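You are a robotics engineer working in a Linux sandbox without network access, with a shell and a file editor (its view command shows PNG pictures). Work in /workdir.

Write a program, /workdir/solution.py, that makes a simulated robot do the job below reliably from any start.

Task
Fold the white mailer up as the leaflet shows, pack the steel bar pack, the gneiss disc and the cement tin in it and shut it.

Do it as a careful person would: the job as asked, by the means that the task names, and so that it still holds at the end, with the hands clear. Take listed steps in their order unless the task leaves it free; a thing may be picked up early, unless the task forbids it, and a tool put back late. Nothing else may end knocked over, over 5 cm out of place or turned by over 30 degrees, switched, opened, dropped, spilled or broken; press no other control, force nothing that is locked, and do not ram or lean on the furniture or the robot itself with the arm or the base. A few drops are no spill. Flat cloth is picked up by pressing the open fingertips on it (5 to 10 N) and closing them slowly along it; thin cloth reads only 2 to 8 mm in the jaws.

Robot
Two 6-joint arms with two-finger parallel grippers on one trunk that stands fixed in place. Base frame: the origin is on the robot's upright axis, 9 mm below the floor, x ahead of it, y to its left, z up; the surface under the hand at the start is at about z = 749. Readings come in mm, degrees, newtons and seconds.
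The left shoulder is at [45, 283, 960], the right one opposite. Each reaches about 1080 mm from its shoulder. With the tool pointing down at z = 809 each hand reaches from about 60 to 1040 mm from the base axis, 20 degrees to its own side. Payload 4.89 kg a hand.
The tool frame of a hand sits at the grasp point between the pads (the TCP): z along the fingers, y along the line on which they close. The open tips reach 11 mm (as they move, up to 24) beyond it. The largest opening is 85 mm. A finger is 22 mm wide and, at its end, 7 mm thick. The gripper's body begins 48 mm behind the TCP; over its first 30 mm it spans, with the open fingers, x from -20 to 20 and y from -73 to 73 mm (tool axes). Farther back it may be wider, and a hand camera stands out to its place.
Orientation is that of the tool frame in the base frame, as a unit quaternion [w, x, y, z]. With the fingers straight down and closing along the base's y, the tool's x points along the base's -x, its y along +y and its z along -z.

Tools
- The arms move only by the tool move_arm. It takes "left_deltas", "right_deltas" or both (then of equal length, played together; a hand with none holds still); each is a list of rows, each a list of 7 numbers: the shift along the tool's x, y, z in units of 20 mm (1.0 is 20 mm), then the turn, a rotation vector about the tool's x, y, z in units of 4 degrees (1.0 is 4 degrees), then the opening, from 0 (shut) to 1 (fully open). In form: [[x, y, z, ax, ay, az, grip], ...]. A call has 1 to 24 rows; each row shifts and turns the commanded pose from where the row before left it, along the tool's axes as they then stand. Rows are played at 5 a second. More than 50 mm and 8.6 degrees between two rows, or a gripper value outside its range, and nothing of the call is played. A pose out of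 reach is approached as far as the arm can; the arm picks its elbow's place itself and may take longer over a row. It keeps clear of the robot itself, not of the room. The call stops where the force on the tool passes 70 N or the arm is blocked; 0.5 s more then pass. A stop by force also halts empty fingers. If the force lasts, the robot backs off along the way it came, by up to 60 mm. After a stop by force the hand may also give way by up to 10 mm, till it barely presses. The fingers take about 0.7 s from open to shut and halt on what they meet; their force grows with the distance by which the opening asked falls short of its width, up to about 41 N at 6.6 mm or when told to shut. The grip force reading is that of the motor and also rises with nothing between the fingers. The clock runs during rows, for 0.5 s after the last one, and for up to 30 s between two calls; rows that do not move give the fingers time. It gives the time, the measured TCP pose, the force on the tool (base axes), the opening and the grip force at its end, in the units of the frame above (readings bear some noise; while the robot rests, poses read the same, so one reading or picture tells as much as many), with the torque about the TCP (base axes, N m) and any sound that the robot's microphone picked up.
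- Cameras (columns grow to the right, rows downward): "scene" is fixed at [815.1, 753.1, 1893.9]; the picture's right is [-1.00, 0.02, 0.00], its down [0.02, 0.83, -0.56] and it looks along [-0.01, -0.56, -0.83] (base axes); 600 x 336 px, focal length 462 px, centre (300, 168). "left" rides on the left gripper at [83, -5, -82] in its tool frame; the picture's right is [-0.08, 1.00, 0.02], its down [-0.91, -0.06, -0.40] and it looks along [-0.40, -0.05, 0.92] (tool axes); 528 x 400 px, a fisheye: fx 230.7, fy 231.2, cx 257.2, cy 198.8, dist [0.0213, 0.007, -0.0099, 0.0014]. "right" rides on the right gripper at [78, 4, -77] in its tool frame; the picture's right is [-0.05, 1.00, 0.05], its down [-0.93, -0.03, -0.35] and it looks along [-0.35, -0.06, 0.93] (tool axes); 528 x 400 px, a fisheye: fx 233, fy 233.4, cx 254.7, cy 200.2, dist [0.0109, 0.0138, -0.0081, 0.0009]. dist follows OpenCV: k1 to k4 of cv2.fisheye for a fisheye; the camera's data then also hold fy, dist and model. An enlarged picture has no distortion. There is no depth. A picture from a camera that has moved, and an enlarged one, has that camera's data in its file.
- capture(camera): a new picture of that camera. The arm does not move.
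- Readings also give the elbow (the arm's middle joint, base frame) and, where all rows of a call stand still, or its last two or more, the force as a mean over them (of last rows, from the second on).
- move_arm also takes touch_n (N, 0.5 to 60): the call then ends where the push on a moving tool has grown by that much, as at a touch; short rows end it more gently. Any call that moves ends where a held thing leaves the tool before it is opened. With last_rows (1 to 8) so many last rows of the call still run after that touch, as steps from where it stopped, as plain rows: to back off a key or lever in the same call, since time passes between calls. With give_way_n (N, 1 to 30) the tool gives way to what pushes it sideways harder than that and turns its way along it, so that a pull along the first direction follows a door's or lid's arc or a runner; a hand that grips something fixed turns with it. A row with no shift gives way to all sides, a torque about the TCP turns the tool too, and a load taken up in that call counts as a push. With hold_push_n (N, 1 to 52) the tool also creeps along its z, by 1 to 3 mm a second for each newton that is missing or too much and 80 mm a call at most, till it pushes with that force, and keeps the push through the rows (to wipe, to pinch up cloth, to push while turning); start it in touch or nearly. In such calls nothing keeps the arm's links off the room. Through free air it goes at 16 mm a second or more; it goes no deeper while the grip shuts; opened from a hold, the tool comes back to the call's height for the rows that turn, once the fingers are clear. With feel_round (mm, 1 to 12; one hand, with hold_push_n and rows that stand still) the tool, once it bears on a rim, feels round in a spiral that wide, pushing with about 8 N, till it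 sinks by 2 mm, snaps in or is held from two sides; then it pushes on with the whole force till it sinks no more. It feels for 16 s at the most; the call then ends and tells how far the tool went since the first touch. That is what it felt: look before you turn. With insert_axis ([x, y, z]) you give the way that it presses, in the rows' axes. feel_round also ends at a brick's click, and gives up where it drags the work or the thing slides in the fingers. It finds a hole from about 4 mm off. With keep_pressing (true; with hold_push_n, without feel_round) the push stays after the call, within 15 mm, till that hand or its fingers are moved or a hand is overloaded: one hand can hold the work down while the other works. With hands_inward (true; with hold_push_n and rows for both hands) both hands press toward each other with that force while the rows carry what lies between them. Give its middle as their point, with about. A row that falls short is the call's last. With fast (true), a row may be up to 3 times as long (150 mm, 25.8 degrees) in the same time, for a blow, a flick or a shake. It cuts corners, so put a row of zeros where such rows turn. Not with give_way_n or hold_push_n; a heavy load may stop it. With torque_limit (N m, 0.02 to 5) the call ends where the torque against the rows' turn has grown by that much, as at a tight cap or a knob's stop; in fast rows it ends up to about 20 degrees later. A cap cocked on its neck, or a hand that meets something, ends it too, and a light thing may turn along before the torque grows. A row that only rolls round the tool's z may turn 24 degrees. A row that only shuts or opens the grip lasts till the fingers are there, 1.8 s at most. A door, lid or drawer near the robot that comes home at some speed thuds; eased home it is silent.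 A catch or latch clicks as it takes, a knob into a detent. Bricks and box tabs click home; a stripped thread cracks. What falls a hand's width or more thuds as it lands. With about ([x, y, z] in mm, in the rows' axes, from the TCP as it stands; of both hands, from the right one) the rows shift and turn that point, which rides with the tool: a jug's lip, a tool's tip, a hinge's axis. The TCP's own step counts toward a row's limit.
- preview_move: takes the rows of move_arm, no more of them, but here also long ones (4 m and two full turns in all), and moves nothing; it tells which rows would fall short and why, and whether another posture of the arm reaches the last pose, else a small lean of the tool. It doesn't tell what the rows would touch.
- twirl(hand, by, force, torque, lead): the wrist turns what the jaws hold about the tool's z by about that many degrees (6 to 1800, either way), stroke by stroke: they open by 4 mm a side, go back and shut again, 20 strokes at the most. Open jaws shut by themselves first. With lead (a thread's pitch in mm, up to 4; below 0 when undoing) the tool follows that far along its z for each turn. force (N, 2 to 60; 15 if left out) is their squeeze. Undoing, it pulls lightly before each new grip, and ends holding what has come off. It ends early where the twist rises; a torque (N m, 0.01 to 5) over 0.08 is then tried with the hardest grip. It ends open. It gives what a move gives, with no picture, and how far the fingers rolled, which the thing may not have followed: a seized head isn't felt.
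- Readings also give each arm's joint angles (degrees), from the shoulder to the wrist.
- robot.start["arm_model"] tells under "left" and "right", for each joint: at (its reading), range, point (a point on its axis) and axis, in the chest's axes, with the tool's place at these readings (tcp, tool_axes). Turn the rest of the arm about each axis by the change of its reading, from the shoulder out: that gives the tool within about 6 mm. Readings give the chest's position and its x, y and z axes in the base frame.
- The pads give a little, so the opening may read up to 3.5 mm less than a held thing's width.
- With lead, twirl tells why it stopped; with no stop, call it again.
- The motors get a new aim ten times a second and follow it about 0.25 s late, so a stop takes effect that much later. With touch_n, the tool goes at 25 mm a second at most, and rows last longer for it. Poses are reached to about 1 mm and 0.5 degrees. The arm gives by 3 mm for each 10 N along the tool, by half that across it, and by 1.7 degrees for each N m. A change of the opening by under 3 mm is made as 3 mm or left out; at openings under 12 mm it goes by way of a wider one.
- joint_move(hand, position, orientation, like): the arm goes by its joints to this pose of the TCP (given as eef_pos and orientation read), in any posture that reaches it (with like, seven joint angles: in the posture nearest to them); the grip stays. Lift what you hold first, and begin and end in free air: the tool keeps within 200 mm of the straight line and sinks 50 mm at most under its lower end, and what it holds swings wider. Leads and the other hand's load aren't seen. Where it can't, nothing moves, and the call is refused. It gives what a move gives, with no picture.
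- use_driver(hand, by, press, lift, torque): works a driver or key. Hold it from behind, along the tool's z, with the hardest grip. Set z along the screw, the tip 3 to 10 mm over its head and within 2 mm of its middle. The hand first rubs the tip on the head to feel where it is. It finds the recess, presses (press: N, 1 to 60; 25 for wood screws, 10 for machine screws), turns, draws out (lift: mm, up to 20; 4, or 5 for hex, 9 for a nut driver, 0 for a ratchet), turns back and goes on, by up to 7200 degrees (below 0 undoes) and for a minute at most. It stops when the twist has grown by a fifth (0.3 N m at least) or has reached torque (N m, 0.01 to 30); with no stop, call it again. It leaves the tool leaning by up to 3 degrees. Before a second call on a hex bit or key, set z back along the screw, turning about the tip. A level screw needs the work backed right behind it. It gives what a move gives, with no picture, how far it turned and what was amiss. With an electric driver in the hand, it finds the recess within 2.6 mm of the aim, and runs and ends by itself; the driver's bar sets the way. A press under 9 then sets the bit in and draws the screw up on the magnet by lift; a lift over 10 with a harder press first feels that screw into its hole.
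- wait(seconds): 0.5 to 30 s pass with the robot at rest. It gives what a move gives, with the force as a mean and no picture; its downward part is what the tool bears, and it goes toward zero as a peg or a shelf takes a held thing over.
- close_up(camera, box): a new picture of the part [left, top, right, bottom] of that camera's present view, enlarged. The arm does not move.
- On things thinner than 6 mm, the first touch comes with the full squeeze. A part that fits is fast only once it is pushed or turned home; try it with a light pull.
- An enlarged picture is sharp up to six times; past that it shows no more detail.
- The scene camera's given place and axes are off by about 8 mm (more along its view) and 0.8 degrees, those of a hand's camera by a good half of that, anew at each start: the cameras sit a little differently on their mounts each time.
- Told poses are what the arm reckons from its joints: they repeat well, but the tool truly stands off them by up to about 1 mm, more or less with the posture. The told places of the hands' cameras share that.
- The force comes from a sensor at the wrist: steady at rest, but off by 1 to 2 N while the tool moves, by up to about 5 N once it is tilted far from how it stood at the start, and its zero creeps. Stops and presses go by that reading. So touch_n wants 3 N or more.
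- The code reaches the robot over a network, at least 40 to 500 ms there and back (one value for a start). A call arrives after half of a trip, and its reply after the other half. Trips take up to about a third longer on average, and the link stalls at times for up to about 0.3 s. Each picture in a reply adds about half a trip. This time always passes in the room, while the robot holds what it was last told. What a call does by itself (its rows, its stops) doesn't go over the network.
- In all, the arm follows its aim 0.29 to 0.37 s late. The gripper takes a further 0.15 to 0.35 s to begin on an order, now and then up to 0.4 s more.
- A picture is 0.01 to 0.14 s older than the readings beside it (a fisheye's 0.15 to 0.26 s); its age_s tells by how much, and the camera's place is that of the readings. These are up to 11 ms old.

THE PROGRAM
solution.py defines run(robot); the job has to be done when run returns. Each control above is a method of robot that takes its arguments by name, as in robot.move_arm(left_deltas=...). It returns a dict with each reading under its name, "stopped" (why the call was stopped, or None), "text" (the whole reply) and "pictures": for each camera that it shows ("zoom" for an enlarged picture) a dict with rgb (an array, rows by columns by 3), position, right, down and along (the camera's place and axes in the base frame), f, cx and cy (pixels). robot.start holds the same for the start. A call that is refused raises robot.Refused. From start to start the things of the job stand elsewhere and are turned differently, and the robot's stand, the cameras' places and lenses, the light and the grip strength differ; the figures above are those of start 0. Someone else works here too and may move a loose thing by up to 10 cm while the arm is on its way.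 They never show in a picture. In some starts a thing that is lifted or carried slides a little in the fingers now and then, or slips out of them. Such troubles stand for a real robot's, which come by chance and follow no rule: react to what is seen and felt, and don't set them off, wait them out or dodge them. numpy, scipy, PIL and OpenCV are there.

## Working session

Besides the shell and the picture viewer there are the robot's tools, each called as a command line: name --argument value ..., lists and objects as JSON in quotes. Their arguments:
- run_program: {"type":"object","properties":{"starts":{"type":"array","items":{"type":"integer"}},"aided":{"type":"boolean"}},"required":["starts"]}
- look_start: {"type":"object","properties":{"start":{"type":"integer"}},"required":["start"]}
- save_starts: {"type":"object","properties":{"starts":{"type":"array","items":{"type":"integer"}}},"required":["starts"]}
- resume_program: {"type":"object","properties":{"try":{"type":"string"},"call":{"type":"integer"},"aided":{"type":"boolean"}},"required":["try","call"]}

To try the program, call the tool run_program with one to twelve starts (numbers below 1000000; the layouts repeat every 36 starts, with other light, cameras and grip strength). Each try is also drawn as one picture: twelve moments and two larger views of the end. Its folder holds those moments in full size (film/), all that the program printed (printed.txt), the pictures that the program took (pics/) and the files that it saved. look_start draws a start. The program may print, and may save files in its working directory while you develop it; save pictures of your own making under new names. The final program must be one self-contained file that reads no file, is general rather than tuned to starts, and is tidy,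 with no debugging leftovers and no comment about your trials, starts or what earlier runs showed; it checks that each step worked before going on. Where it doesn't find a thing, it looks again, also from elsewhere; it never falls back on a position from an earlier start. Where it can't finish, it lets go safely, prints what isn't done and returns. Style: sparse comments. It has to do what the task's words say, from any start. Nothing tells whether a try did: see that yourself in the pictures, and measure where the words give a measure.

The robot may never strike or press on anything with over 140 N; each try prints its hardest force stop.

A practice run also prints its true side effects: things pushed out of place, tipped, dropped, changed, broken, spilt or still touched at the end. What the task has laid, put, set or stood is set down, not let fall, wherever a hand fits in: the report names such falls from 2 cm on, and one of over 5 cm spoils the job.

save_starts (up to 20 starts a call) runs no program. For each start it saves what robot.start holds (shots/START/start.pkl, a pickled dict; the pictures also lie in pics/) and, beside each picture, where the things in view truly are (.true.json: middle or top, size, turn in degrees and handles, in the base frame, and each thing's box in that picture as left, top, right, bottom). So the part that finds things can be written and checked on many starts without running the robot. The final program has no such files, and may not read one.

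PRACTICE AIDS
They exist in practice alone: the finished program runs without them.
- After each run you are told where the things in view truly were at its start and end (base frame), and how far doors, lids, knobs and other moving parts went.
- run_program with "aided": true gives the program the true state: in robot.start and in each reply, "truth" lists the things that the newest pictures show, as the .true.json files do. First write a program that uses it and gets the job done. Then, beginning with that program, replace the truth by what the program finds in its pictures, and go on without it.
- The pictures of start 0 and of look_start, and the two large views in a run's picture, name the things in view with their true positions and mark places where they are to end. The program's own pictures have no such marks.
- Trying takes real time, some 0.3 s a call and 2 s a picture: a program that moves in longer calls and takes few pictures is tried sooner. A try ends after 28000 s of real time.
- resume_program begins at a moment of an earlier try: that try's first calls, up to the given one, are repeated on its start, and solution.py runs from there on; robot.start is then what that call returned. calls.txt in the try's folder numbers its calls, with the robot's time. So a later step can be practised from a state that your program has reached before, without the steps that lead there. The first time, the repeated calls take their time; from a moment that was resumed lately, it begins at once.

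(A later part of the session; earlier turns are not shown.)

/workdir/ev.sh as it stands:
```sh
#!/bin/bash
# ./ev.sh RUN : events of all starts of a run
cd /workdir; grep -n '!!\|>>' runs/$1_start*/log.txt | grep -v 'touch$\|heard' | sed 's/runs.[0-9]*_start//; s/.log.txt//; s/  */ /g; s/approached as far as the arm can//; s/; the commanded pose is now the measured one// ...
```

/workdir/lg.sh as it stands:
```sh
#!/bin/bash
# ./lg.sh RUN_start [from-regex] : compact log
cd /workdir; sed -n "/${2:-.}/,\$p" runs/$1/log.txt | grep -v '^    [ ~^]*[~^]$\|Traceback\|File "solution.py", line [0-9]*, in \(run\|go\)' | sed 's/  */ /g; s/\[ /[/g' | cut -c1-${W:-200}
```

```bash
cd /workdir; ./ev.sh 060; ./lg.sh 060_start174 '^-- 2' | cut -c1-330
```

```text
146:226: >> 423 stopped in row 2 (right hand): LEFT
147:82: >> 153 left hand out of reach, : row 1 (row 1: the arm can't take that pose from this posture; short by 0.0 mm and 3.0 degrees)
147:104: >> 183 right hand out of reach, : row 1 (row 1: the arm can't take that pose from this posture; short by 0.0 mm and 4.0 degrees)
147:205: >> 365 stopped in row 2 (right hand): LEFT
149:102: >> 206 left hand out of reach, : row 1 (row 1: the arm can't take that pose from this posture; short by 0.0 mm and 3.0 degrees)
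149:230: >> 431 stopped in row 2 (right hand): LEFT
156:97: >> 181 left hand out of reach, : row 1 (row 1: the arm can't take that pose from this posture; short by 0.0 mm and 3.0 degrees)
156:219: >> 392 stopped in row 2 (right hand): LEFT
160:200: >> 375 stopped in row 2 (right hand): LEFT
161:229: >> 432 stopped in row 2 (right hand): LEFT
162:50: >> 89 stopped in row 9 (right hand): the force on the tool passed its limit at 70 N (the readings are from after the stop)
162:51:!! failed: a move was stopped in row 9 (right hand): the force on the tool passed its limit at 70 N (the readings are from after the stop)
162:99:!! not folded
162:127:!! not folded
162:156:!! not folded
171:226: >> 431 stopped in row 2 (right hand): LEFT
174:90:!! not folded
174:96:!! not folded
174:103:!! not folded
-- 2 raising the back wall
132 212.6 tipped l[-110 286 43] e1 w0 F[-1 -1 -1] r[-1 -121 -6] e2 w85 F[0 0 3] box [1 -3 0 12] fw=-4
133 213.9 under l[-67 270 43] e1 w0 F[0 -1 -1] r[-1 -121 -6] e2 w85 F[0 0 3] box [1 -3 0 12] fw=-4
135 218.7 pressed l[-67 269 43] e1 w0 F[-1 -1 -2] r[0 -29 11] e0 w86 F[4 4 34] box [1 -2 -1 0] bw=12 fw=1 l=9 tf=1
137 231.7 held l[0 25 33] e6 w0 F[-1 9 8] r[0 -29 11] e0 w86 F[3 4 36] box [1 -2 -1 0] bw=141 fw=1 lbe=-13 l=-9 rbe=-13
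 ~~ drift right [-2.3 0.5 -0.8] 0.57
 fits 0.58 0.58 {'front': 1, ('front ear', 1): -4, ('front ear', -1): -4, 'back': 81, 'lid': -1, 'flap': 0, ('wing', 1): 0, ('wing', -1): 0, ('back ear', 1): -1, ('back ear', -1): -2}
 fits 0.57 0.57 {'front': 1, ('front ear', 1): -4, ('front ear', -1): -4, 'back': 81, 'lid': 0, 'flap': -4, ('wing', 1): -1, ('wing', -1): -1, ('back ear', 1): -1, ('back ear', -1): -2}
145 242.2 inspected l[-221 -70 171] e1 w0 F[-1 0 -2] r[219 -64 171] e0 w0 F[-1 0 0] box [-1 -1 0 0] rbe=-1
== state 3 call 145
-- 3 raising the front wall
150 266.5 held l[-30 18 3] e4 w0 F[-3 4 33] r[39 -30 27] e5 w0 F[-1 -7 7] box [-1 4 2 0] bw=79 fw=141 lbe=-1 lfe=-12 rbe=-1 rfe=-12
 fits 0.61 0.61 {'front': 84, ('front ear', 1): -1, ('front ear', -1): 0, 'back': 78, 'lid': 2, 'flap': -3, ('wing', 1): 0, ('wing', -1): -1, ('back ear', 1): 0, ('back ear', -1): -1}
 fits 0.61 0.62 {'front': 84, ('front ear', 1): -1, ('front ear', -1): 0, 'back': 81, 'lid': -4, 'flap': 3, ('wing', 1): 0, ('wing', -1): -1, ('back ear', 1): -1, ('back ear', -1): -2}
158 277.0 inspected l[-218 -69 170] e1 w0 F[-1 0 -1] r[221 -79 171] e1 w0 F[-1 0 0] box [1 -1 0 0] lbe=-1
== state 4 call 158
-- 4 folding the left ears in
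162 292.4 ear l[-63 -38 21] e2 w0 F[-2 1 -1] r[28 -2 3] e0 w0 F[5 -5 34] box [0 0 0 0] bw=79 fw=77 lbe=-1 lfe=160 rbe=-1
166 307.2 ear l[-64 40 21] e1 w0 F[-1 0 0] r[28 -2 3] e0 w0 F[3 -2 34] box [0 0 0 0] bw=72 fw=76 lbe=157 lfe=91 rbe=-1
 fits 0.42 0.42 {'front': 81, ('front ear', 1): -1, ('front ear', -1): -2, 'back': 71, 'lid': 2, 'flap': 0, ('wing', 1): 3, ('wing', -1): -16, ('back ear', 1): 0, ('back ear', -1): 88}
 fits 0.42 0.42 {'front': 81, ('front ear', 1): -1, ('front ear', -1): -2, 'back': 71, 'lid': 2, 'flap': 0, ('wing', 1): 3, ('wing', -1): -16, ('back ear', 1): 0, ('back ear', -1): 88}
175 320.4 inspected l[-223 -53 171] e1 w0 F[0 0 -2] r[217 -72 171] e1 w0 F[-1 1 -1] box [0 7 -2 0] lbe=91 lfe=91
!! not folded
179 336.2 ear l[-64 -38 21] e1 w0 F[-1 1 -1] r[28 1 3] e0 w0 F[3 -4 35] box [0 7 -2 0] bw=72 fw=76 lbe=91 lfe=172
183 349.9 ear l[-64 39 21] e1 w0 F[-1 1 -1] r[28 1 3] e0 w0 F[3 -4 35] box [-1 7 -2 0] bw=71 fw=75 lbe=146 lfe=101
 fits 0.44 0.44 {'front': 80, ('front ear', 1): -1, ('front ear', -1): 2, 'back': 70, 'lid': 3, 'flap': -2, ('wing', 1): 1, ('wing', -1): -21, ('back ear', 1): -1, ('back ear', -1): 88}
 fits 0.44 0.44 {'front': 80, ('front ear', 1): -1, ('front ear', -1): 2, 'back': 70, 'lid': 3, 'flap': -2, ('wing', 1): 1, ('wing', -1): -21, ('back ear', 1): -1, ('back ear', -1): 88}
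192 362.3 inspected l[-220 -69 171] e1 w0 F[0 0 -2] r[220 -71 170] e1 w0 F[0 1 0] box [1 8 -2 0] lfe=101
!! not folded
196 378.1 ear l[-64 -38 22] e2 w0 F[-1 1 -1] r[28 0 3] e0 w0 F[5 -5 34] box [1 9 -2 0] bw=71 fw=71 lbe=91 lfe=172
200 391.9 ear l[-64 39 22] e2 w0 F[-1 0 -1] r[28 1 3] e0 w0 F[4 -5 35] box [0 9 -2 0] bw=71 fw=71 lbe=143 lfe=103
 ~~ drift left [0.4 -0.2 -1.8] 0.48
 fits 0.50 0.50 {'front': 76, ('front ear', 1): 0, ('front ear', -1): 3, 'back': 70, 'lid': 3, 'flap': -2, ('wing', 1): 1, ('wing', -1): -23, ('back ear', 1): 0, ('back ear', -1): 90}
 fits 0.49 0.49 {'front': 76, ('front ear', 1): 0, ('front ear', -1): 3, 'back': 70, 'lid': 1, 'flap': 0, ('wing', 1): 3, ('wing', -1): -21, ('back ear', 1): -1, ('back ear', -1): 90}
209 404.3 inspected l[-220 -70 172] e0 w0 F[-1 1 -1] r[219 -72 171] e2 w0 F[-1 1 0] box [1 9 -3 0] lfe=103
!! not folded
 File "solution.py", line 2019, in play
 log('--',k,n); f(); j.save_state(k+1)
 File "solution.py", line 1888, in fold
 raise Failed(trouble)
<run_path>.Failed: the card did not stay folded

210 404.3 error l[-220 -70 172] e0 w0 F[-1 1 -1] r[219 -72 171] e2 w0 F[-1 1 0] box [1 9 -3 0] lfe=103
```

```bash
cd /workdir && ./lg.sh 060_start162 '^-- 2' | sed "s/('\([a-z]\)[a-z]* ear', \(-*1\))/\1e\2/g; s/('wing', \(-*1\))/w\1/g; s/'//g" | cut -c1-230
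```

```text
-- 2 raising the back wall
 72 103.5 tipped l[1 -120 -7] e1 w86 F[-1 0 5] r[110 287 43] e1 w0 F[0 0 -2] box [0 -8 0 20] fw=-4
 73 104.8 under l[1 -120 -7] e1 w86 F[0 0 4] r[66 271 44] e1 w0 F[0 0 -4] box [0 -8 0 19] fw=-4
 75 109.3 pressed l[0 -29 11] e0 w86 F[1 5 34] r[66 270 44] e1 w0 F[0 0 -4] box [-1 -2 0 0] bw=12 fw=1 l=9 tf=1
 77 122.2 held l[0 -29 11] e0 w86 F[1 5 35] r[0 25 33] e6 w0 F[1 6 9] box [-1 -2 0 0] bw=141 fw=1 lbe=-13 l=-3 rbe=-13 tf=1
 fits 0.73 0.73 {front: 0, fe1: -2, fe-1: -2, back: 81, lid: -3, flap: 11, w1: 2, w-1: 0, be1: 1, be-1: 0}
 fits 0.73 0.73 {front: 0, fe1: -2, fe-1: -2, back: 81, lid: -3, flap: 11, w1: 2, w-1: 0, be1: 1, be-1: 0}
 85 134.2 inspected l[-221 -67 170] e0 w0 F[0 0 0] r[220 -68 169] e1 w0 F[-1 0 0] box [-1 0 0 0] 
== state 3 call 85
-- 3 raising the front wall
 >> 89 stopped in row 9 (right hand): the force on the tool passed its limit at 70 N (the readings are from after the stop); the commanded pose is now the measured one
!! failed: a move was stopped in row 9 (right hand): the force on the tool passed its limit at 70 N (the readings are from after the stop); the commanded pose is now the measured one
 fits 0.71 0.33 {front: 72, fe1: -1, fe-1: -1, back: 80, lid: -2, flap: 3, w1: -2, w-1: -1, be1: 0, be-1: -1}
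 fits 0.71 0.71 {front: 71, fe1: -1, fe-1: -2, back: 81, lid: -3, flap: 3, w1: -2, w-1: 0, be1: 1, be-1: 0}
 97 163.5 inspected l[-211 -95 168] e2 w0 F[-1 -1 0] r[227 -62 170] e1 w0 F[0 0 0] box [-2 -1 0 0] lfe=-1 rfe=-1
== state 4 call 97
-- 4 folding the left ears in
101 179.2 ear l[-63 -40 18] e2 w0 F[-1 0 0] r[27 1 3] e0 w0 F[9 -3 35] box [-2 -1 0 0] bw=78 fw=66 lfe=159 rfe=-1
105 192.7 ear l[-64 37 19] e2 w0 F[-1 -1 0] r[27 1 3] e0 w0 F[8 -3 34] box [-2 -1 0 0] bw=75 fw=65 lbe=159 lfe=91 rfe=-1
 ~~ drift left [0.4 1.5 2. ] 0.40
 fits 0.50 0.50 {front: 72, fe1: 4, fe-1: 95, back: 75, lid: -2, flap: 15, w1: -9, w-1: 2, be1: -13, be-1: 92}
 fits 0.54 0.54 {front: 71, fe1: 3, fe-1: 0, back: 73, lid: 1, flap: 15, w1: -8, w-1: 2, be1: -11, be-1: 90}
114 204.4 inspected l[-217 -71 168] e0 w0 F[0 -1 0] r[224 -60 170] e1 w0 F[0 0 0] box [0 5 1 0] lbe=90 lfe=91 rfe=-1
== state 5 call 114
-- 5 folding the right ears in
118 221.5 ear l[-28 -1 3] e0 w0 F[4 -6 35] r[64 -39 21] e1 w0 F[0 1 0] box [0 5 1 0] bw=75 fw=63 lbe=90 lfe=91 rfe=164
122 234.9 ear l[-28 0 3] e0 w0 F[4 -6 35] r[64 38 21] e1 w0 F[0 -1 0] box [0 5 1 0] bw=74 fw=63 lbe=90 lfe=91 rbe=150 rfe=94
 fits 0.37 0.37 {front: 70, fe1: 91, fe-1: 94, back: 75, lid: -2, flap: 4, w1: -13, w-1: 0, be1: 80, be-1: 90}
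 fits 0.34 0.34 {front: 72, fe1: -1, fe-1: 94, back: 75, lid: -2, flap: 15, w1: -21, w-1: 4, be1: 78, be-1: 89}
131 247.5 inspected l[-221 -68 171] e1 w0 F[-1 -1 0] r[218 -67 171] e1 w0 F[0 0 0] box [-1 8 2 0] lbe=90 lfe=91 rfe=94
== state 6 call 131
-- 6 rolling the left wall over
134 259.9 pinched l[-221 -68 171] e1 w0 F[-1 -1 0] r[49 -61 44] e3 w3 F[-2 -1 6] box [2 0 0 0] bw=74 fw=90 lbe=90 lfe=91 rbe=85 rfe=93
136 262.3 lifted l[-244 -19 171] e1 w0 F[-1 -1 0] r[53 -62 71] e1 w3 F[0 -1 -1] box [2 -1 0 11] bw=73 fw=80 lfe=91 rbe=85 rfe=93 row=4
138 266.9 lowered l[-229 6 8] e1 w0 F[-2 0 0] r[49 -62 44] e3 w3 F[3 -1 9] box [2 0 0 0] bw=73 fw=90 lbe=90 lfe=91 liw=4 low=9 lwt=5 rbe=85 rfe=93
141 272.9 level l[-83 0 73] e2 w53 F[-1 1 4] r[50 -62 44] e3 w3 F[2 0 4] box [2 0 0 0] bw=73 fw=90 lbe=99 lfe=91 liw=28 low=90 lwt=56 rbe=85 rfe=93
145 281.1 upright l[-83 0 72] e2 w52 F[0 0 3] r[49 73 223] e1 w0 F[0 0 0] box [7 0 -1 0] bw=89 fw=79 lbe=91 lfe=95 liw=28 low=90 lwt=58 l=2 tf=1
147 284.9 near l[-96 1 24] e6 w36 F[-3 1 10] r[50 72 223] e1 w0 F[0 -1 0] box [-3 -1 -2 0] bw=89 fw=80 lbe=90 lfe=92 liw=106 low=90 lwt=50 l=2 tf=1
149 289.3 righted l[-100 0 21] e1 w9 F[0 0 0] r[50 73 223] e1 w0 F[0 -1 0] box [0 0 -1 0] bw=89 fw=82 lbe=90 lfe=90 liw=122 low=90 lwt=58 l=2 tf=1
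150 290.4 lean l[-100 2 24] e4 w11 F[0 -2 7] r[50 73 223] e1 w0 F[0 0 0] box [1 2 -1 1] bw=89 fw=82 lbe=90 lfe=90 liw=120 low=90 lwt=60 l=2 tf=1
151 291.2 lean l[-100 2 25] e5 w13 F[-1 -1 8] r[50 73 223] e1 w0 F[0 0 0] box [1 2 -1 2] bw=89 fw=82 lbe=90 lfe=90 liw=118 low=90 lwt=62 l=2 tf=1
152 292.1 lean l[-101 3 24] e5 w15 F[0 -1 9] r[50 72 223] e1 w0 F[0 0 0] box [1 2 -1 2] bw=89 fw=82 lbe=90 lfe=90 liw=116 low=90 lwt=64 l=2 tf=1
153 293.0 lean l[-102 3 24] e5 w17 F[0 1 10] r[50 72 223] e1 w0 F[0 0 0] box [1 2 -1 2] bw=89 fw=83 lbe=90 lfe=90 liw=114 low=90 lwt=66 l=2 tf=1
154 293.9 lean l[-103 2 25] e6 w20 F[0 1 11] r[50 72 223] e1 w0 F[0 0 0] box [1 2 -1 2] bw=89 fw=83 lbe=90 lfe=90 liw=112 low=90 lwt=68 l=2 tf=1
158 299.2 righted l[-99 1 22] e2 w9 F[-1 0 1] r[50 73 223] e1 w0 F[0 -1 0] box [1 2 -1 1] bw=89 fw=82 lbe=90 lfe=90 liw=122 low=90 lwt=58 l=2 tf=1
159 300.3 lean l[-99 2 24] e4 w11 F[-1 -1 8] r[50 73 223] e1 w0 F[0 -1 0] box [2 2 -1 1] bw=89 fw=82 lbe=90 lfe=90 liw=119 low=90 lwt=61 l=2 tf=1
160 301.2 lean l[-100 2 24] e5 w13 F[1 0 9] r[50 72 223] e0 w0 F[0 -1 0] box [1 2 -1 1] bw=89 fw=82 lbe=90 lfe=90 liw=116 low=90 lwt=64 l=2 tf=1
161 302.1 lean l[-101 2 24] e5 w15 F[1 0 9] r[50 73 223] e0 w0 F[0 -1 0] box [2 2 -1 1] bw=89 fw=82 lbe=90 lfe=90 liw=114 low=90 lwt=66 l=2 tf=1
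162 303.0 lean l[-102 2 24] e5 w17 F[1 -1 10] r[50 72 223] e0 w0 F[1 0 0] box [2 2 -1 1] bw=89 fw=83 lbe=90 lfe=90 liw=112 low=90 lwt=68 l=2 tf=1
163 303.9 lean l[-103 3 24] e6 w20 F[0 0 10] r[50 73 223] e0 w0 F[1 -1 0] box [2 2 -1 1] bw=89 fw=83 lbe=90 lfe=90 liw=110 low=90 lwt=70 l=2 tf=1
167 311.0 righted l[-100 -1 21] e1 w9 F[0 0 0] r[50 73 223] e1 w0 F[0 -1 0] box [0 0 0 0] bw=89 fw=82 lbe=90 lfe=90 liw=122 low=90 lwt=58 l=2 tf=1
168 312.1 lean l[-100 2 24] e4 w11 F[-2 -1 8] r[50 73 223] e1 w0 F[0 -1 -1] box [1 2 -1 1] bw=89 fw=82 lbe=90 lfe=90 liw=118 low=90 lwt=61 l=2 tf=1
169 313.0 lean l[-101 2 24] e5 w13 F[-1 -1 9] r[50 73 223] e1 w0 F[0 -1 0] box [0 3 -1 1] bw=89 fw=82 lbe=90 lfe=90 liw=115 low=90 lwt=65 l=2 tf=1
170 313.9 lean l[-102 2 24] e5 w15 F[-2 -1 9] r[50 72 223] e0 w0 F[0 -1 0] box [1 2 -1 1] bw=89 fw=83 lbe=90 lfe=90 liw=113 low=90 lwt=67 l=2 tf=1
171 314.8 lean l[-102 3 24] e5 w17 F[0 0 9] r[50 73 223] e0 w0 F[1 -1 0] box [0 3 -1 2] bw=89 fw=83 lbe=90 lfe=90 liw=111 low=90 lwt=69 l=2 tf=1
172 315.6 lean l[-103 3 25] e6 w19 F[0 -1 11] r[50 73 223] e0 w0 F[0 -1 0] box [0 3 -1 2] bw=89 fw=83 lbe=90 lfe=90 liw=109 low=90 lwt=71 l=2 tf=1
 fits 0.15 0.07 {lid: -6, flap: 4, (outer, -1): 48}
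 fits 0.53 0.53 {front: 71, fe1: 93, fe-1: 83, back: 83, lid: -2, flap: 7, w1: 0, w-1: 0, be1: 86, be-1: 88, (outer, -1): 
182 328.9 inspected l[-209 -73 171] e1 w0 F[0 -1 0] r[229 -62 171] e1 w0 F[0 0 0] box [-2 -1 0 0] lbe=90 lfe=86 liw=71 low=52 lwt=38 rfe=93
!! not folded
185 341.6 pinched l[-209 -73 171] e1 w0 F[0 -1 0] r[49 -61 43] e2 w3 F[-1 0 3] box [-1 0 0 0] bw=78 fw=90 lfe=87 lwt=38 rbe=85 rfe=93
187 343.7 lifted l[-220 -69 171] e1 w0 F[0 -1 0] r[53 -62 72] e1 w3 F[0 0 -2] box [0 -1 -1 12] bw=77 fw=79 lfe=87 liw=71 lwt=38 rbe=85 rfe=93 row=4
189 348.3 lowered l[-229 7 8] e2 w0 F[-1 -1 0] r[50 -62 43] e2 w3 F[-1 1 2] box [-1 0 0 0] bw=77 fw=90 lbe=90 lfe=87 liw=71 low=51 lwt=38 rbe=85 rfe=93
192 354.3 level l[-83 0 72] e1 w52 F[0 0 1] r[50 -62 43] e2 w3 F[-1 0 2] box [-1 0 0 0] bw=77 fw=90 lbe=90 lfe=87 liw=71 low=51 lwt=38 rbe=85 rfe=93
196 361.9 upright l[-83 0 72] e1 w52 F[-1 0 1] r[50 72 224] e1 w0 F[0 -1 -1] box [2 -1 -1 0] bw=90 fw=70 lbe=90 lfe=87 liw=71 low=51 lwt=38 tf=1
198 366.0 near l[-95 1 28] e7 w52 F[-2 0 15] r[50 72 224] e1 w0 F[-1 0 -1] box [2 -1 -1 0] bw=90 fw=74 lbe=90 lfe=119 liw=68 low=62 lwt=45 tf=1
200 374.4 righted l[-100 1 28] e5 w51 F[-3 0 9] r[50 72 224] e1 w0 F[0 0 -1] box [2 -1 -1 0] bw=90 fw=72 lbe=90 lfe=100 liw=68 low=52 lwt=46 tf=1
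201 376.1 lean l[-101 2 29] e6 w48 F[-1 -3 12] r[50 72 224] e1 w0 F[-1 0 -1] box [1 0 -1 0] bw=90 fw=72 lbe=90 lfe=103 liw=69 low=54 lwt=46 l=1 tf=1
202 377.0 lean l[-101 2 29] e7 w47 F[1 -3 13] r[50 72 224] e1 w0 F[0 0 -1] box [2 0 -1 0] bw=90 fw=73 lbe=90 lfe=107 liw=69 low=55 lwt=45 l=1 tf=1
203 377.9 lean l[-102 2 30] e7 w47 F[0 -3 15] r[50 72 224] e1 w0 F[-1 0 -1] box [2 0 -1 0] bw=90 fw=73 lbe=90 lfe=109 liw=69 low=56 lwt=45 l=1 tf=1
204 378.8 lean l[-103 2 30] e8 w47 F[1 -4 14] r[50 71 224] e1 w0 F[-1 0 -1] box [2 0 -1 0] bw=90 fw=74 lbe=90 lfe=110 liw=69 low=57 lwt=45 l=1 tf=1
205 379.7 lean l[-104 3 30] e8 w47 F[1 -4 16] r[50 71 224] e1 w0 F[0 0 -1] box [2 0 -1 0] bw=90 fw=74 lbe=90 lfe=112 liw=69 low=57 lwt=45 l=1 tf=1
209 394.6 righted l[-101 1 28] e5 w47 F[-3 0 9] r[50 72 224] e1 w0 F[0 0 -1] box [5 -2 -1 0] bw=89 fw=72 lbe=87 lfe=92 liw=72 low=46 lwt=44 l=1 tf=1
210 395.7 lean l[-101 2 29] e6 w46 F[0 -5 13] r[50 71 224] e1 w0 F[0 0 -1] box [5 -1 -1 0] bw=90 fw=72 lbe=87 lfe=101 liw=72 low=50 lwt=44 l=1 tf=1
211 396.6 lean l[-101 2 29] e7 w46 F[0 -2 13] r[50 72 224] e1 w0 F[-1 0 -1] box [5 -1 -1 0] bw=90 fw=73 lbe=87 lfe=104 liw=72 low=52 lwt=44 l=1 tf=1
212 397.5 lean l[-102 2 29] e7 w46 F[0 -3 13] r[50 72 224] e1 w0 F[0 0 -1] box [5 -1 -1 0] bw=90 fw=73 lbe=87 lfe=106 liw=72 low=52 lwt=44 l=1 tf=1
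213 398.4 lean l[-104 2 30] e7 w46 F[0 -3 16] r[50 71 224] e1 w0 F[0 0 -1] box [5 -1 -1 0] bw=90 fw=73 lbe=87 lfe=107 liw=72 low=53 lwt=44 l=1 tf=1
214 399.3 lean l[-105 2 30] e8 w46 F[0 -3 15] r[50 72 224] e1 w0 F[0 0 -1] box [5 -1 -1 0] bw=90 fw=74 lbe=87 lfe=109 liw=72 low=54 lwt=44 l=1 tf=1
218 413.8 righted l[-101 1 28] e5 w46 F[-2 0 8] r[50 72 224] e1 w0 F[0 0 -1] box [7 -1 -1 0] bw=89 fw=72 lbe=87 lfe=91 liw=74 low=44 lwt=43 l=1 tf=1
219 414.9 lean l[-101 2 28] e5 w45 F[-1 -3 12] r[50 72 224] e1 w0 F[-1 0 -1] box [8 -1 -1 0] bw=90 fw=72 lbe=86 lfe=97 liw=74 low=47 lwt=43 l=1 tf=1
220 415.8 lean l[-102 2 29] e6 w45 F[0 -2 12] r[50 72 224] e1 w0 F[0 0 -1] box [8 -1 -1 0] bw=89 fw=73 lbe=86 lfe=100 liw=74 low=48 lwt=43 l=1 tf=1
221 416.7 lean l[-102 2 29] e6 w45 F[-1 -2 13] r[50 72 224] e1 w0 F[-1 0 -1] box [8 -1 -1 0] bw=90 fw=73 lbe=86 lfe=102 liw=74 low=49 lwt=43 l=1 tf=1
222 417.6 lean l[-104 2 29] e7 w45 F[-1 -3 16] r[50 71 224] e1 w0 F[0 0 -1] box [8 -1 -1 0] bw=90 fw=73 lbe=86 lfe=102 liw=74 low=49 lwt=43 l=1 tf=1
223 418.5 lean l[-105 2 30] e8 w45 F[0 -3 16] r[50 72 224] e1 w0 F[0 0 -1] box [8 -1 -1 0] bw=90 fw=73 lbe=86 lfe=106 liw=74 low=50 lwt=43 l=1 tf=1
 fits 0.21 0.04 {lid: -12, flap: 11, (outer, -1): 34}
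 fits 0.53 0.53 {front: 71, fe1: 93, fe-1: 83, back: 83, lid: -2, flap: 8, w1: -1, w-1: 1, be1: 86, be-1: 85, (outer, -1):
233 442.0 inspected l[-233 -71 171] e2 w0 F[-1 -1 0] r[206 -66 171] e1 w0 F[0 0 0] box [-2 -1 0 0] lfe=82 liw=72 low=40 lwt=39 rbe=85 rfe=93
!! not folded
236 453.6 pinched l[-233 -71 171] e2 w0 F[-1 -1 0] r[50 -62 43] e2 w3 F[0 -1 5] box [-1 0 0 0] bw=78 fw=90 lfe=86 lwt=39 rbe=85 rfe=93
238 455.7 lifted l[-219 -69 171] e2 w0 F[0 -1 0] r[54 -62 71] e1 w3 F[0 0 -1] box [-1 -1 0 12] bw=77 fw=79 lfe=86 liw=72 lwt=39 rbe=85 rfe=93 row=4
240 460.3 lowered l[-229 8 8] e2 w0 F[-1 -1 0] r[49 -62 43] e2 w3 F[1 0 4] box [-1 0 0 0] bw=76 fw=90 lbe=86 lfe=86 liw=72 low=41 lwt=39 rbe=85 rfe=93
243 466.4 level l[-84 1 73] e2 w53 F[0 0 1] r[50 -62 43] e2 w3 F[0 0 3] box [-1 0 0 0] bw=76 fw=90 lbe=86 lfe=86 liw=74 low=41 lwt=39 rbe=85 rfe=93
247 474.4 upright l[-84 0 72] e2 w53 F[0 0 1] r[50 72 224] e1 w0 F[0 0 -1] box [1 -2 -1 0] bw=90 fw=70 lbe=86 lfe=86 liw=72 low=42 lwt=39 tf=1
249 478.0 near l[-95 1 27] e6 w51 F[-3 0 11] r[50 72 224] e1 w0 F[0 0 0] box [3 -3 -1 0] bw=89 fw=77 lbe=88 lfe=130 liw=70 low=60 lwt=46 tf=1
251 486.3 righted l[-99 1 26] e4 w46 F[0 0 5] r[50 72 224] e1 w0 F[0 0 0] box [9 -4 -1 0] bw=89 fw=72 lbe=85 lfe=96 liw=71 low=42 lwt=48 tf=1
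252 488.1 lean l[-101 3 28] e5 w44 F[0 -2 10] r[50 72 224] e1 w0 F[0 0 0] box [10 -1 -1 0] bw=89 fw=72 lbe=85 lfe=99 liw=71 low=43 lwt=47 l=2 tf=1
253 488.9 lean l[-101 3 28] e6 w43 F[1 -1 9] r[50 72 224] e1 w0 F[0 0 0] box [10 -1 -1 0] bw=89 fw=72 lbe=86 lfe=102 liw=71 low=45 lwt=47 l=2 tf=1
254 489.8 lean l[-102 3 29] e7 w42 F[1 -2 13] r[50 72 224] e1 w0 F[0 0 0] box [10 -1 -1 0] bw=89 fw=72 lbe=86 lfe=104 liw=71 low=45 lwt=47 l=2 tf=1
255 490.7 lean l[-103 3 29] e7 w42 F[3 -3 14] r[50 72 224] e1 w0 F[0 0 0] box [10 -1 -1 0] bw=89 fw=72 lbe=86 lfe=106 liw=71 low=46 lwt=47 l=2 tf=1
256 491.6 lean l[-103 3 29] e8 w42 F[3 -3 15] r[50 72 224] e1 w0 F[0 0 0] box [10 -1 -1 0] bw=89 fw=73 lbe=86 lfe=110 liw=71 low=48 lwt=47 l=2 tf=1
260 506.3 righted l[-100 1 25] e3 w41 F[0 -1 3] r[50 72 224] e1 w0 F[0 0 0] box [16 -3 -1 0] bw=88 fw=70 lbe=83 lfe=90 liw=75 low=33 lwt=46 l=2 tf=1
261 507.4 lean l[-101 2 25] e3 w40 F[1 -1 4] r[50 72 224] e1 w0 F[0 0 -1] box [15 -1 -1 0] bw=88 fw=70 lbe=83 lfe=100 liw=77 low=37 lwt=46 l=3 tf=1
262 508.3 lean l[-101 2 25] e3 w40 F[1 0 5] r[50 72 224] e1 w0 F[-1 0 -1] box [14 0 0 0] bw=88 fw=70 lbe=83 lfe=104 liw=78 low=39 lwt=46 l=3 tf=1
263 509.1 lean l[-102 2 25] e4 w41 F[1 -2 8] r[50 72 224] e1 w0 F[0 0 -1] box [13 -1 0 0] bw=88 fw=70 lbe=83 lfe=105 liw=78 low=39 lwt=46 l=4 tf=1
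264 510.1 lean l[-102 3 26] e5 w42 F[4 -2 10] r[50 72 224] e1 w0 F[0 0 0] box [13 -1 0 0] bw=88 fw=70 lbe=83 lfe=105 liw=78 low=39 lwt=46 l=4 tf=1
265 511.2 lean l[-103 2 27] e6 w42 F[1 0 10] r[50 72 224] e1 w0 F[-1 0 -1] box [13 1 0 0] bw=88 fw=70 lbe=83 lfe=106 liw=78 low=39 lwt=46 l=4 tf=1
269 525.6 righted l[-100 1 24] e3 w35 F[0 -1 5] r[50 72 224] e1 w0 F[0 0 -1] box [14 0 1 0] bw=89 fw=70 lbe=82 lfe=91 liw=83 low=28 lwt=45 l=3 tf=1
270 526.8 lean l[-101 2 26] e4 w35 F[2 0 8] r[50 72 224] e1 w0 F[0 0 -1] box [14 2 1 0] bw=89 fw=70 lbe=82 lfe=91 liw=83 low=29 lwt=45 l=4 tf=1
271 527.7 lean l[-102 3 26] e5 w35 F[-1 0 8] r[50 72 224] e1 w0 F[0 0 0] box [13 3 2 0] bw=89 fw=70 lbe=82 lfe=91 liw=83 low=29 lwt=45 l=4 tf=1
272 528.5 lean l[-102 3 27] e6 w35 F[2 0 12] r[50 72 224] e1 w0 F[0 0 -1] box [12 3 2 0] bw=89 fw=70 lbe=82 lfe=91 liw=83 low=29 lwt=45 l=4 tf=1
273 529.5 lean l[-103 3 27] e7 w36 F[4 -3 14] r[50 72 224] e1 w0 F[0 0 -1] box [12 3 2 0] bw=89 fw=70 lbe=82 lfe=91 liw=83 low=29 lwt=45 l=4 tf=1
274 530.3 lean l[-104 3 27] e7 w35 F[4 0 10] r[50 72 224] e1 w0 F[0 0 0] box [9 4 2 0] bw=89 fw=70 lbe=82 lfe=91 liw=83 low=29 lwt=44 l=5 tf=1
 ~~ drift left [-1.7 -0.5 -0.7] 0.47
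 fits -0.23 0.19 {lid: -9, flap: 8, (outer, -1): 91}
 fits 0.21 0.61 {front: 71, fe1: 96, fe-1: 88, back: 82, lid: -1, flap: 7, w1: -1, w-1: 1, be1: 87, be-1: 80, (outer, -1):
284 544.6 inspected l[-182 -69 171] e0 w0 F[0 -1 1] r[257 -39 171] e1 w0 F[0 0 0] box [-3 1 0 0] lbe=79 lfe=91 liw=69 low=37 lwt=37 rfe=93
!! not folded
 File "solution.py", line 2019, in play
 log(--,k,n); f(); j.save_state(k+1)
 File "solution.py", line 1888, in fold
 raise Failed(trouble)
<run_path>.Failed: the card did not stay folded

285 544.6 error l[-182 -69 171] e0 w0 F[0 -1 1] r[257 -39 171] e1 w0 F[0 0 0] box [-3 1 0 0] lbe=79 lfe=91 liw=69 low=37 lwt=37 rfe=93
```

```bash
cd /workdir && cat src/34_shape.py; cat src/fit_test.py; cat /tmp/c.py; for f in runs/060_start*/log.txt runs/052_start*/log.txt; do echo -n "$(echo $f | sed 's/.*start//; s/.log.txt//') "; awk '/righted/{match($0,/[lr]wt=[0-9]*/); t=substr($0,RSTART,RLENGTH); match($0,/fw=[0-9]*/); printf " | %s %s:", substr($0,RSTART,RLENGTH), t; n=0} / lean /{n++} /heard/{printf " c%d",n+1}' $f; echo; done
```

```text
# ---------------------------------------------------------------- the half-folded mailer

LEAST_FIT = 0.3


def rim_of(outline, heights, spacing=6.0):
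    """Points round an outline at these heights, each with the direction of the rim there."""
    samples = []
    for a, b in zip(np.array(outline), np.roll(outline, -1, 0)):
        count = max(round(np.linalg.norm(b - a) / spacing), 1)
        samples += [(*(a + (b - a) * (i + 0.5) / count), z, *unit(b - a), 0) for i in range(count) for z in heights]
    return np.reshape(samples, (-1, 2, 3))


def on_crease(name, points):
    _, crease, axis, outline = PANELS[name]
    near = [cv2.pointPolygonTest(np.float32(outline), tuple(p[:2]), True) > -1 for p in points]
    return near & (abs((points - vec(*crease, 0)) @ np.cross(axis, Z)) < 1)


def mask_of(outline):
    return cv2.fillPoly(np.zeros((1300, 1300), np.uint8), [np.int32(np.round(np.multiply(outline, 2))) + 650], 1) > 0


RIMS = {name: rim_of(panel[3], (0, CARD)) for name, panel in PANELS.items()}
CREASES = {name: {other: on_crease(other, rim[:, 0]) for other, (parent, *_) in PANELS.items()
                  if parent and name in (other, parent)}
           for name, rim in RIMS.items()}
PANEL_MASKS = {name: mask_of(panel[3]) for name, panel in PANELS.items()}


def carried_by(name):
    """A panel and all those that hang on it."""
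    return [name] + [below for child, panel in PANELS.items() if panel[0] == name for below in carried_by(child)]


def rims_in_sight(eye, angles, names):
    """The cut edges and bent creases of these panels that no panel hides from a point in the box frame."""
    frames, rims = panel_frames(angles), []
    for name in names:
        flat = np.any([points & (abs(angles[other]) < 25) for other, points in CREASES[name].items()], axis=0)
        rims.append(RIMS[name][~flat] @ frames[name][:3, :3].T + [frames[name][:3, 3], 0 * Z])
    rims = np.concatenate(rims)
    for name, mask in PANEL_MASKS.items():
        unfold = np.linalg.inv(frames[name])
        points = apply(unfold, rims[:, 0])
        rays = unit(apply(unfold, eye) - points)
        way = (vec(0, CARD)[:, None] - points[:, 2]) / (rays[:, 2] + 1e-9)
        at = np.int32(np.clip(2 * (points + way[..., None] * rays) + 650.5, 0, 1299))
        rims = rims[~((way > 1) & mask[at[..., 1], at[..., 0]]).any(0)]
    return rims


def places_around(T, xs, ys, yaws):
    shifts = np.array([frame((x, y, 0)) for x in xs for y in ys])
    return (T @ shifts[:, None] @ np.array([flat_frame(0, 0, 0, yaw) for yaw in yaws])).reshape(-1, 4, 4)


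class Edges:
    """The edges that a view shows, blurred by so many pixels."""

    def __init__(self, view, blur=0.9):
        layers = (blurred(brightness(view.rgb), blur), 3 * blurred(greenness(view.rgb), blur + 0.5))
        slopes = [np.gradient(layer, axis=axis) for axis in (1, 0) for layer in layers]
        self.view, self.slopes = view, np.float32(np.stack(slopes, -1) * blur)

    def evidence(self, places, rims):
        """For rims laid in each place: above 0 at each point where an edge runs along them, NaN where unseen."""
        points, ways = (rims[:, k] @ places[:, :3, :3].transpose(0, 2, 1) for k in (0, 1))
        points += places[:, None, :3, 3]
        at = self.view.pixels(points)
        dx, dy = np.moveaxis(unit(self.view.pixels(points + ways) - at + 1e-9), -1, 0)[..., None]
        slope = cv2.remap(self.slopes, np.float32(at), None, cv2.INTER_LINEAR, borderValue=(np.nan,) * 4)
        across = np.linalg.norm(slope[..., :2] * dy - slope[..., 2:] * dx, axis=-1)
        along = np.linalg.norm(slope[..., :2] * dx + slope[..., 2:] * dy, axis=-1)
        return np.log1p(np.minimum(across / (along + 0.015), 12)) - 0.8

    def of_mailer(self, places, angles, names=PANELS, stride=1):
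        eye = apply(np.linalg.inv(places[len(places) // 2]), self.view.pose()[:3, 3])
        rims = rims_in_sight(eye, angles, names)[::stride]
        return self.evidence(places, rims) if len(rims) else np.zeros((len(places), 0))


def support(edges, *args, **kwargs):
    return sum(np.nansum(e.of_mailer(*args, **kwargs), -1) for e in edges)


def fit_mailer(edges, T, angles, ranges):
    """The box frame and those crease angles that have a range, fitted to the edges; first how well they fit."""
    expected, angles = angles, dict(angles)

    def merit(name, angle):
        score = support(edges, T[None], {**angles, name: angle}, carried_by(name))[0]
        return max(score, score * 2) if abs(angle - expected[name]) < 16 else score
    for reaches in ((8, 4, 2), (2, 1)):
        for steps in (np.linspace(-reach, reach, 5) for reach in reaches):
            places = places_around(T, steps, steps, steps / 2)
            T = places[support(edges, places, angles).argmax()]
        for name in (name for name in PANELS if name in ranges):
            trials = np.arange(*ranges[name], 3) if reaches[0] > 2 else angles[name] + np.arange(-3, 4)
            angles[name] = max(trials, key=partial(merit, name))
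    evidence = np.concatenate([e.of_mailer(T[None], angles)[0] for e in edges])
    return np.nansum(evidence) / max(np.isfinite(evidence).sum(), len(evidence) / 2), T, angles


def first_unless_beaten(fits, margin):
    best = max(fit[0] for fit in fits)
    return next(fit for fit in fits if fit[0] > best - margin)


def search_mailer(views, T, angles):
    """Where, far and wide around a frame, the mailer with these crease angles fits best."""
    edges, steps = [Edges(view, 2.5) for view in views], np.arange(-126, 127, 7)
    turned = [places_around(T, steps, steps, [yaw]) for yaw in range(-45, 46, 5)]
    scores = [support(edges, places, angles, stride=7) for places in turned]
    return np.concatenate(turned)[np.argmax(scores)]


def find_in_tray(thing, view, box, others):
    """The thing's place in the tray, or None. The grey disc is told from the card by the round edge of its top."""
    floor = box @ frame(CARD * Z)
    if thing.name != DISC:
        found = find_thing(thing.name, [view], grid(floor, (-150, 151), (-120, 121), 3.0), others)
        inside = found and (abs(apply(np.linalg.inv(box), found.middle)[:2]) < (85, 50)).all()
        return found.place if inside else None
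    rim = rim_of([thing.width / 2 * vec(cos(a), sin(a)) for a in range(0, 360, 8)], [THING_HEIGHT])
    xs, ys = (np.arange(thing.width / 2 - wall, wall - thing.width / 2) for wall in (96, 61))
    places = places_around(floor, xs, ys, [-90])
    for other in others:
        places = places[np.linalg.norm(places[:, :3, 3] - other.middle, axis=1) > 40]
    scores = np.nansum(Edges(view, 1.2).evidence(places, rim), -1) / len(rim)
    log("   in tray", round(scores.max(), 2))
    return places[scores.argmax()] if scores.max() > 0.18 else None
import sys,time; sys.path[:0]=['/workdir/src','/workdir']
from off import *; from final import *; import final
final.log=lambda *a:None
np.set_printoptions(precision=1,suppress=True,linewidth=220)
NM={'front wall':'front','back wall':'back','lid':'lid','tuck flap':'flap'}
for s,h in HAND.items(): NM.update({h+' '+a:(b,s) for a,b in(('front ear','front ear'),('back ear','back ear'),('outer wall','outer'),('wall top','top'),('inner wall','inner'),('lid wing','wing'))})
def tangles(l): return {**dict.fromkeys(PANELS,0),**{NM[k]:t['now'] for k,t in l['T'].items() if k in NM}}
def live(l): return [NM[k] for k in l['live'] if k in NM]
def sh(n): return n if isinstance(n,str) else ''.join(w[0] for w in n[0].split())+'%+d'%n[1]
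def overlay(v,T,A,k=2):
    im=cv2.resize(v.lens['rgb'],None,fx=k,fy=k,interpolation=cv2.INTER_CUBIC); r=rims_in_sight(apply(np.linalg.inv(T),v.pose()[:3,3]),A,PANELS)
    P=(v.pixels(apply(T,r[:,0]))+.5)*k-.5
    for p in P: cv2.circle(im,tuple(np.int32(np.round(p))),1,(255,0,0),-1)
    a=np.maximum(np.int32(P.min(0))-20,0); b=np.int32(P.max(0))+20
    return im[a[1]:b[1],a[0]:b[0]]
import sys,os; sys.path[:0]=['/workdir/src']
from fit_test import *
from multiprocessing import Pool
TB=pickle.load(open('/workdir/pics/tables.pkl','rb'))
def run_start_views(d,M):
    V=[]
    for h in HAND:
        c=load(f'/workdir/runs/{d}/pics/000_{HAND[h]}.png'); V.append(c)
    return V
def survey_views(d):
    L=[l for l in looks(d) if l["box"] is not None and l["tag"]!="survey"]; V=[v for l in L[:3] for v in l['V']]; M={v.side:v.mount for v in V}; S=[]
    for h,c in zip(HAND,run_start_views(d,M)):
        p,_,_,H,_=[w for w in L[0]['views'] if w[1]==h][0]; v=[v for v in V if v.side==h][0]
        told=frame(c['position'],np.column_stack([c[k] for k in('right','down','along')]))
        S.append(View(c,h,M[h],told@np.linalg.inv(v.told)@H,85))
    for v in V: v.mount=M[v.side]
    return L,S+V
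def one(d):
    s=int(d.split('start')[1]); L,V=survey_views(d); o=[]; final.log=lambda *a:o.append(a[1]) if 'edge' in a[0] else 0
    b=calibrate(V,L[0]['box'],8); T=Table(V,b); E=TB[s%36][0].frame
    f=f'/workdir/runs/{d}/state_2.pkl'
    if os.path.exists(f): E=pickle.load(open(f,'rb'))['table']['frame']
    def err(): 
        D=np.linalg.inv(E@frame(-450*X))@T.frame@frame(-450*X); return '[%.0f %.1f %.1f]'%tuple(xyyaw(D)[[0,1,3]])
    e=[err()]; T.refine_edge(V,b); e.append(err())
    S=[l for l in L if l['tag']=='study_blank'][-2:]
    if S:
        st=pickle.load(open(f,'rb')); W=S[0]['V']+S[1]['V']
        for v in W: v.mount=st['mounts'][v.side]
        T.refine_edge(W,st['box']); e.append(err())
    th={}
    for n in TINTS:
        t=find_thing(n,V,T.cells[:135],th.values(),b); e.append('%.0f'%np.linalg.norm(t.middle[:2]-L[2]['T'][n]['centre'][:2]) if t else 'NONE')
        if t: th[n]=t
    return '%d %d %s %s'%(s,0,' '.join(e),o)
if __name__=='__main__':
    with Pool(2) as p: print(*p.imap(one,[os.path.basename(d) for d in sorted(glob.glob('/workdir/runs/0[45][470]_start*')) if d[14:17] in('044','047','050') and '82' not in d]),sep='\n')
146  | fw=84 lwt=62: c2 | fw=90 lwt=86: c2
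147  | fw=84 lwt=61: c3 | fw=90 lwt=84: c3
148  | fw=84 lwt=60: c3 | fw=90 lwt=83: c3
149  | fw=86 lwt=60: c3 | fw=90 lwt=85: c3
153  | fw=85 lwt=60: c3 | fw=90 lwt=84: c3
155  | fw=89 lwt=62: c3 | fw=90 lwt=84: c3
156  | fw=85 lwt=66: c2 | fw=90 lwt=84: c2
160  | fw=85 lwt=61: c2 | fw=90 lwt=86: c1
161  | fw=85 lwt=60: c3 | fw=90 lwt=86: c3
162  | fw=82 lwt=58: | fw=82 lwt=58: | fw=82 lwt=58: | fw=72 lwt=46: | fw=72 lwt=44: | fw=72 lwt=43: | fw=72 lwt=48: | fw=70 lwt=46: | fw=70 lwt=45:
171  | fw=84 lwt=61: c2 | fw=90 lwt=89: c2
174 
100 
103  | fw=84 lwt=59: c3 | fw=90 lwt=80: | fw=90 lwt=80: c5
104  | fw=84 lwt=64: c2 | fw=90 lwt=82: c2
105  | fw=87 lwt=65: c2 | fw=90 lwt=87: | fw=90 lwt=87: c1
80  | fw=84 lwt=58: c3 | fw=90 lwt=86: c3
92  | fw=85 lwt=61: c3 | fw=90 lwt=85: c3
93  | fw=88 lwt=59: c3 | fw=90 lwt=86: c2
94  | fw=85 lwt=61: c3 | fw=90 lwt=84: c3
95  | fw=85 lwt=60: c3 | fw=90 lwt=85: c3
96  | fw=85 lwt=60: c2 | fw=90 lwt=87: | fw=89 lwt=87: | fw=89 lwt=87: c3
97  | fw=84 lwt=64: c3 | fw=90 lwt=86: c3
98  | fw=84 lwt=61: c2 | fw=90 lwt=82: c3
```

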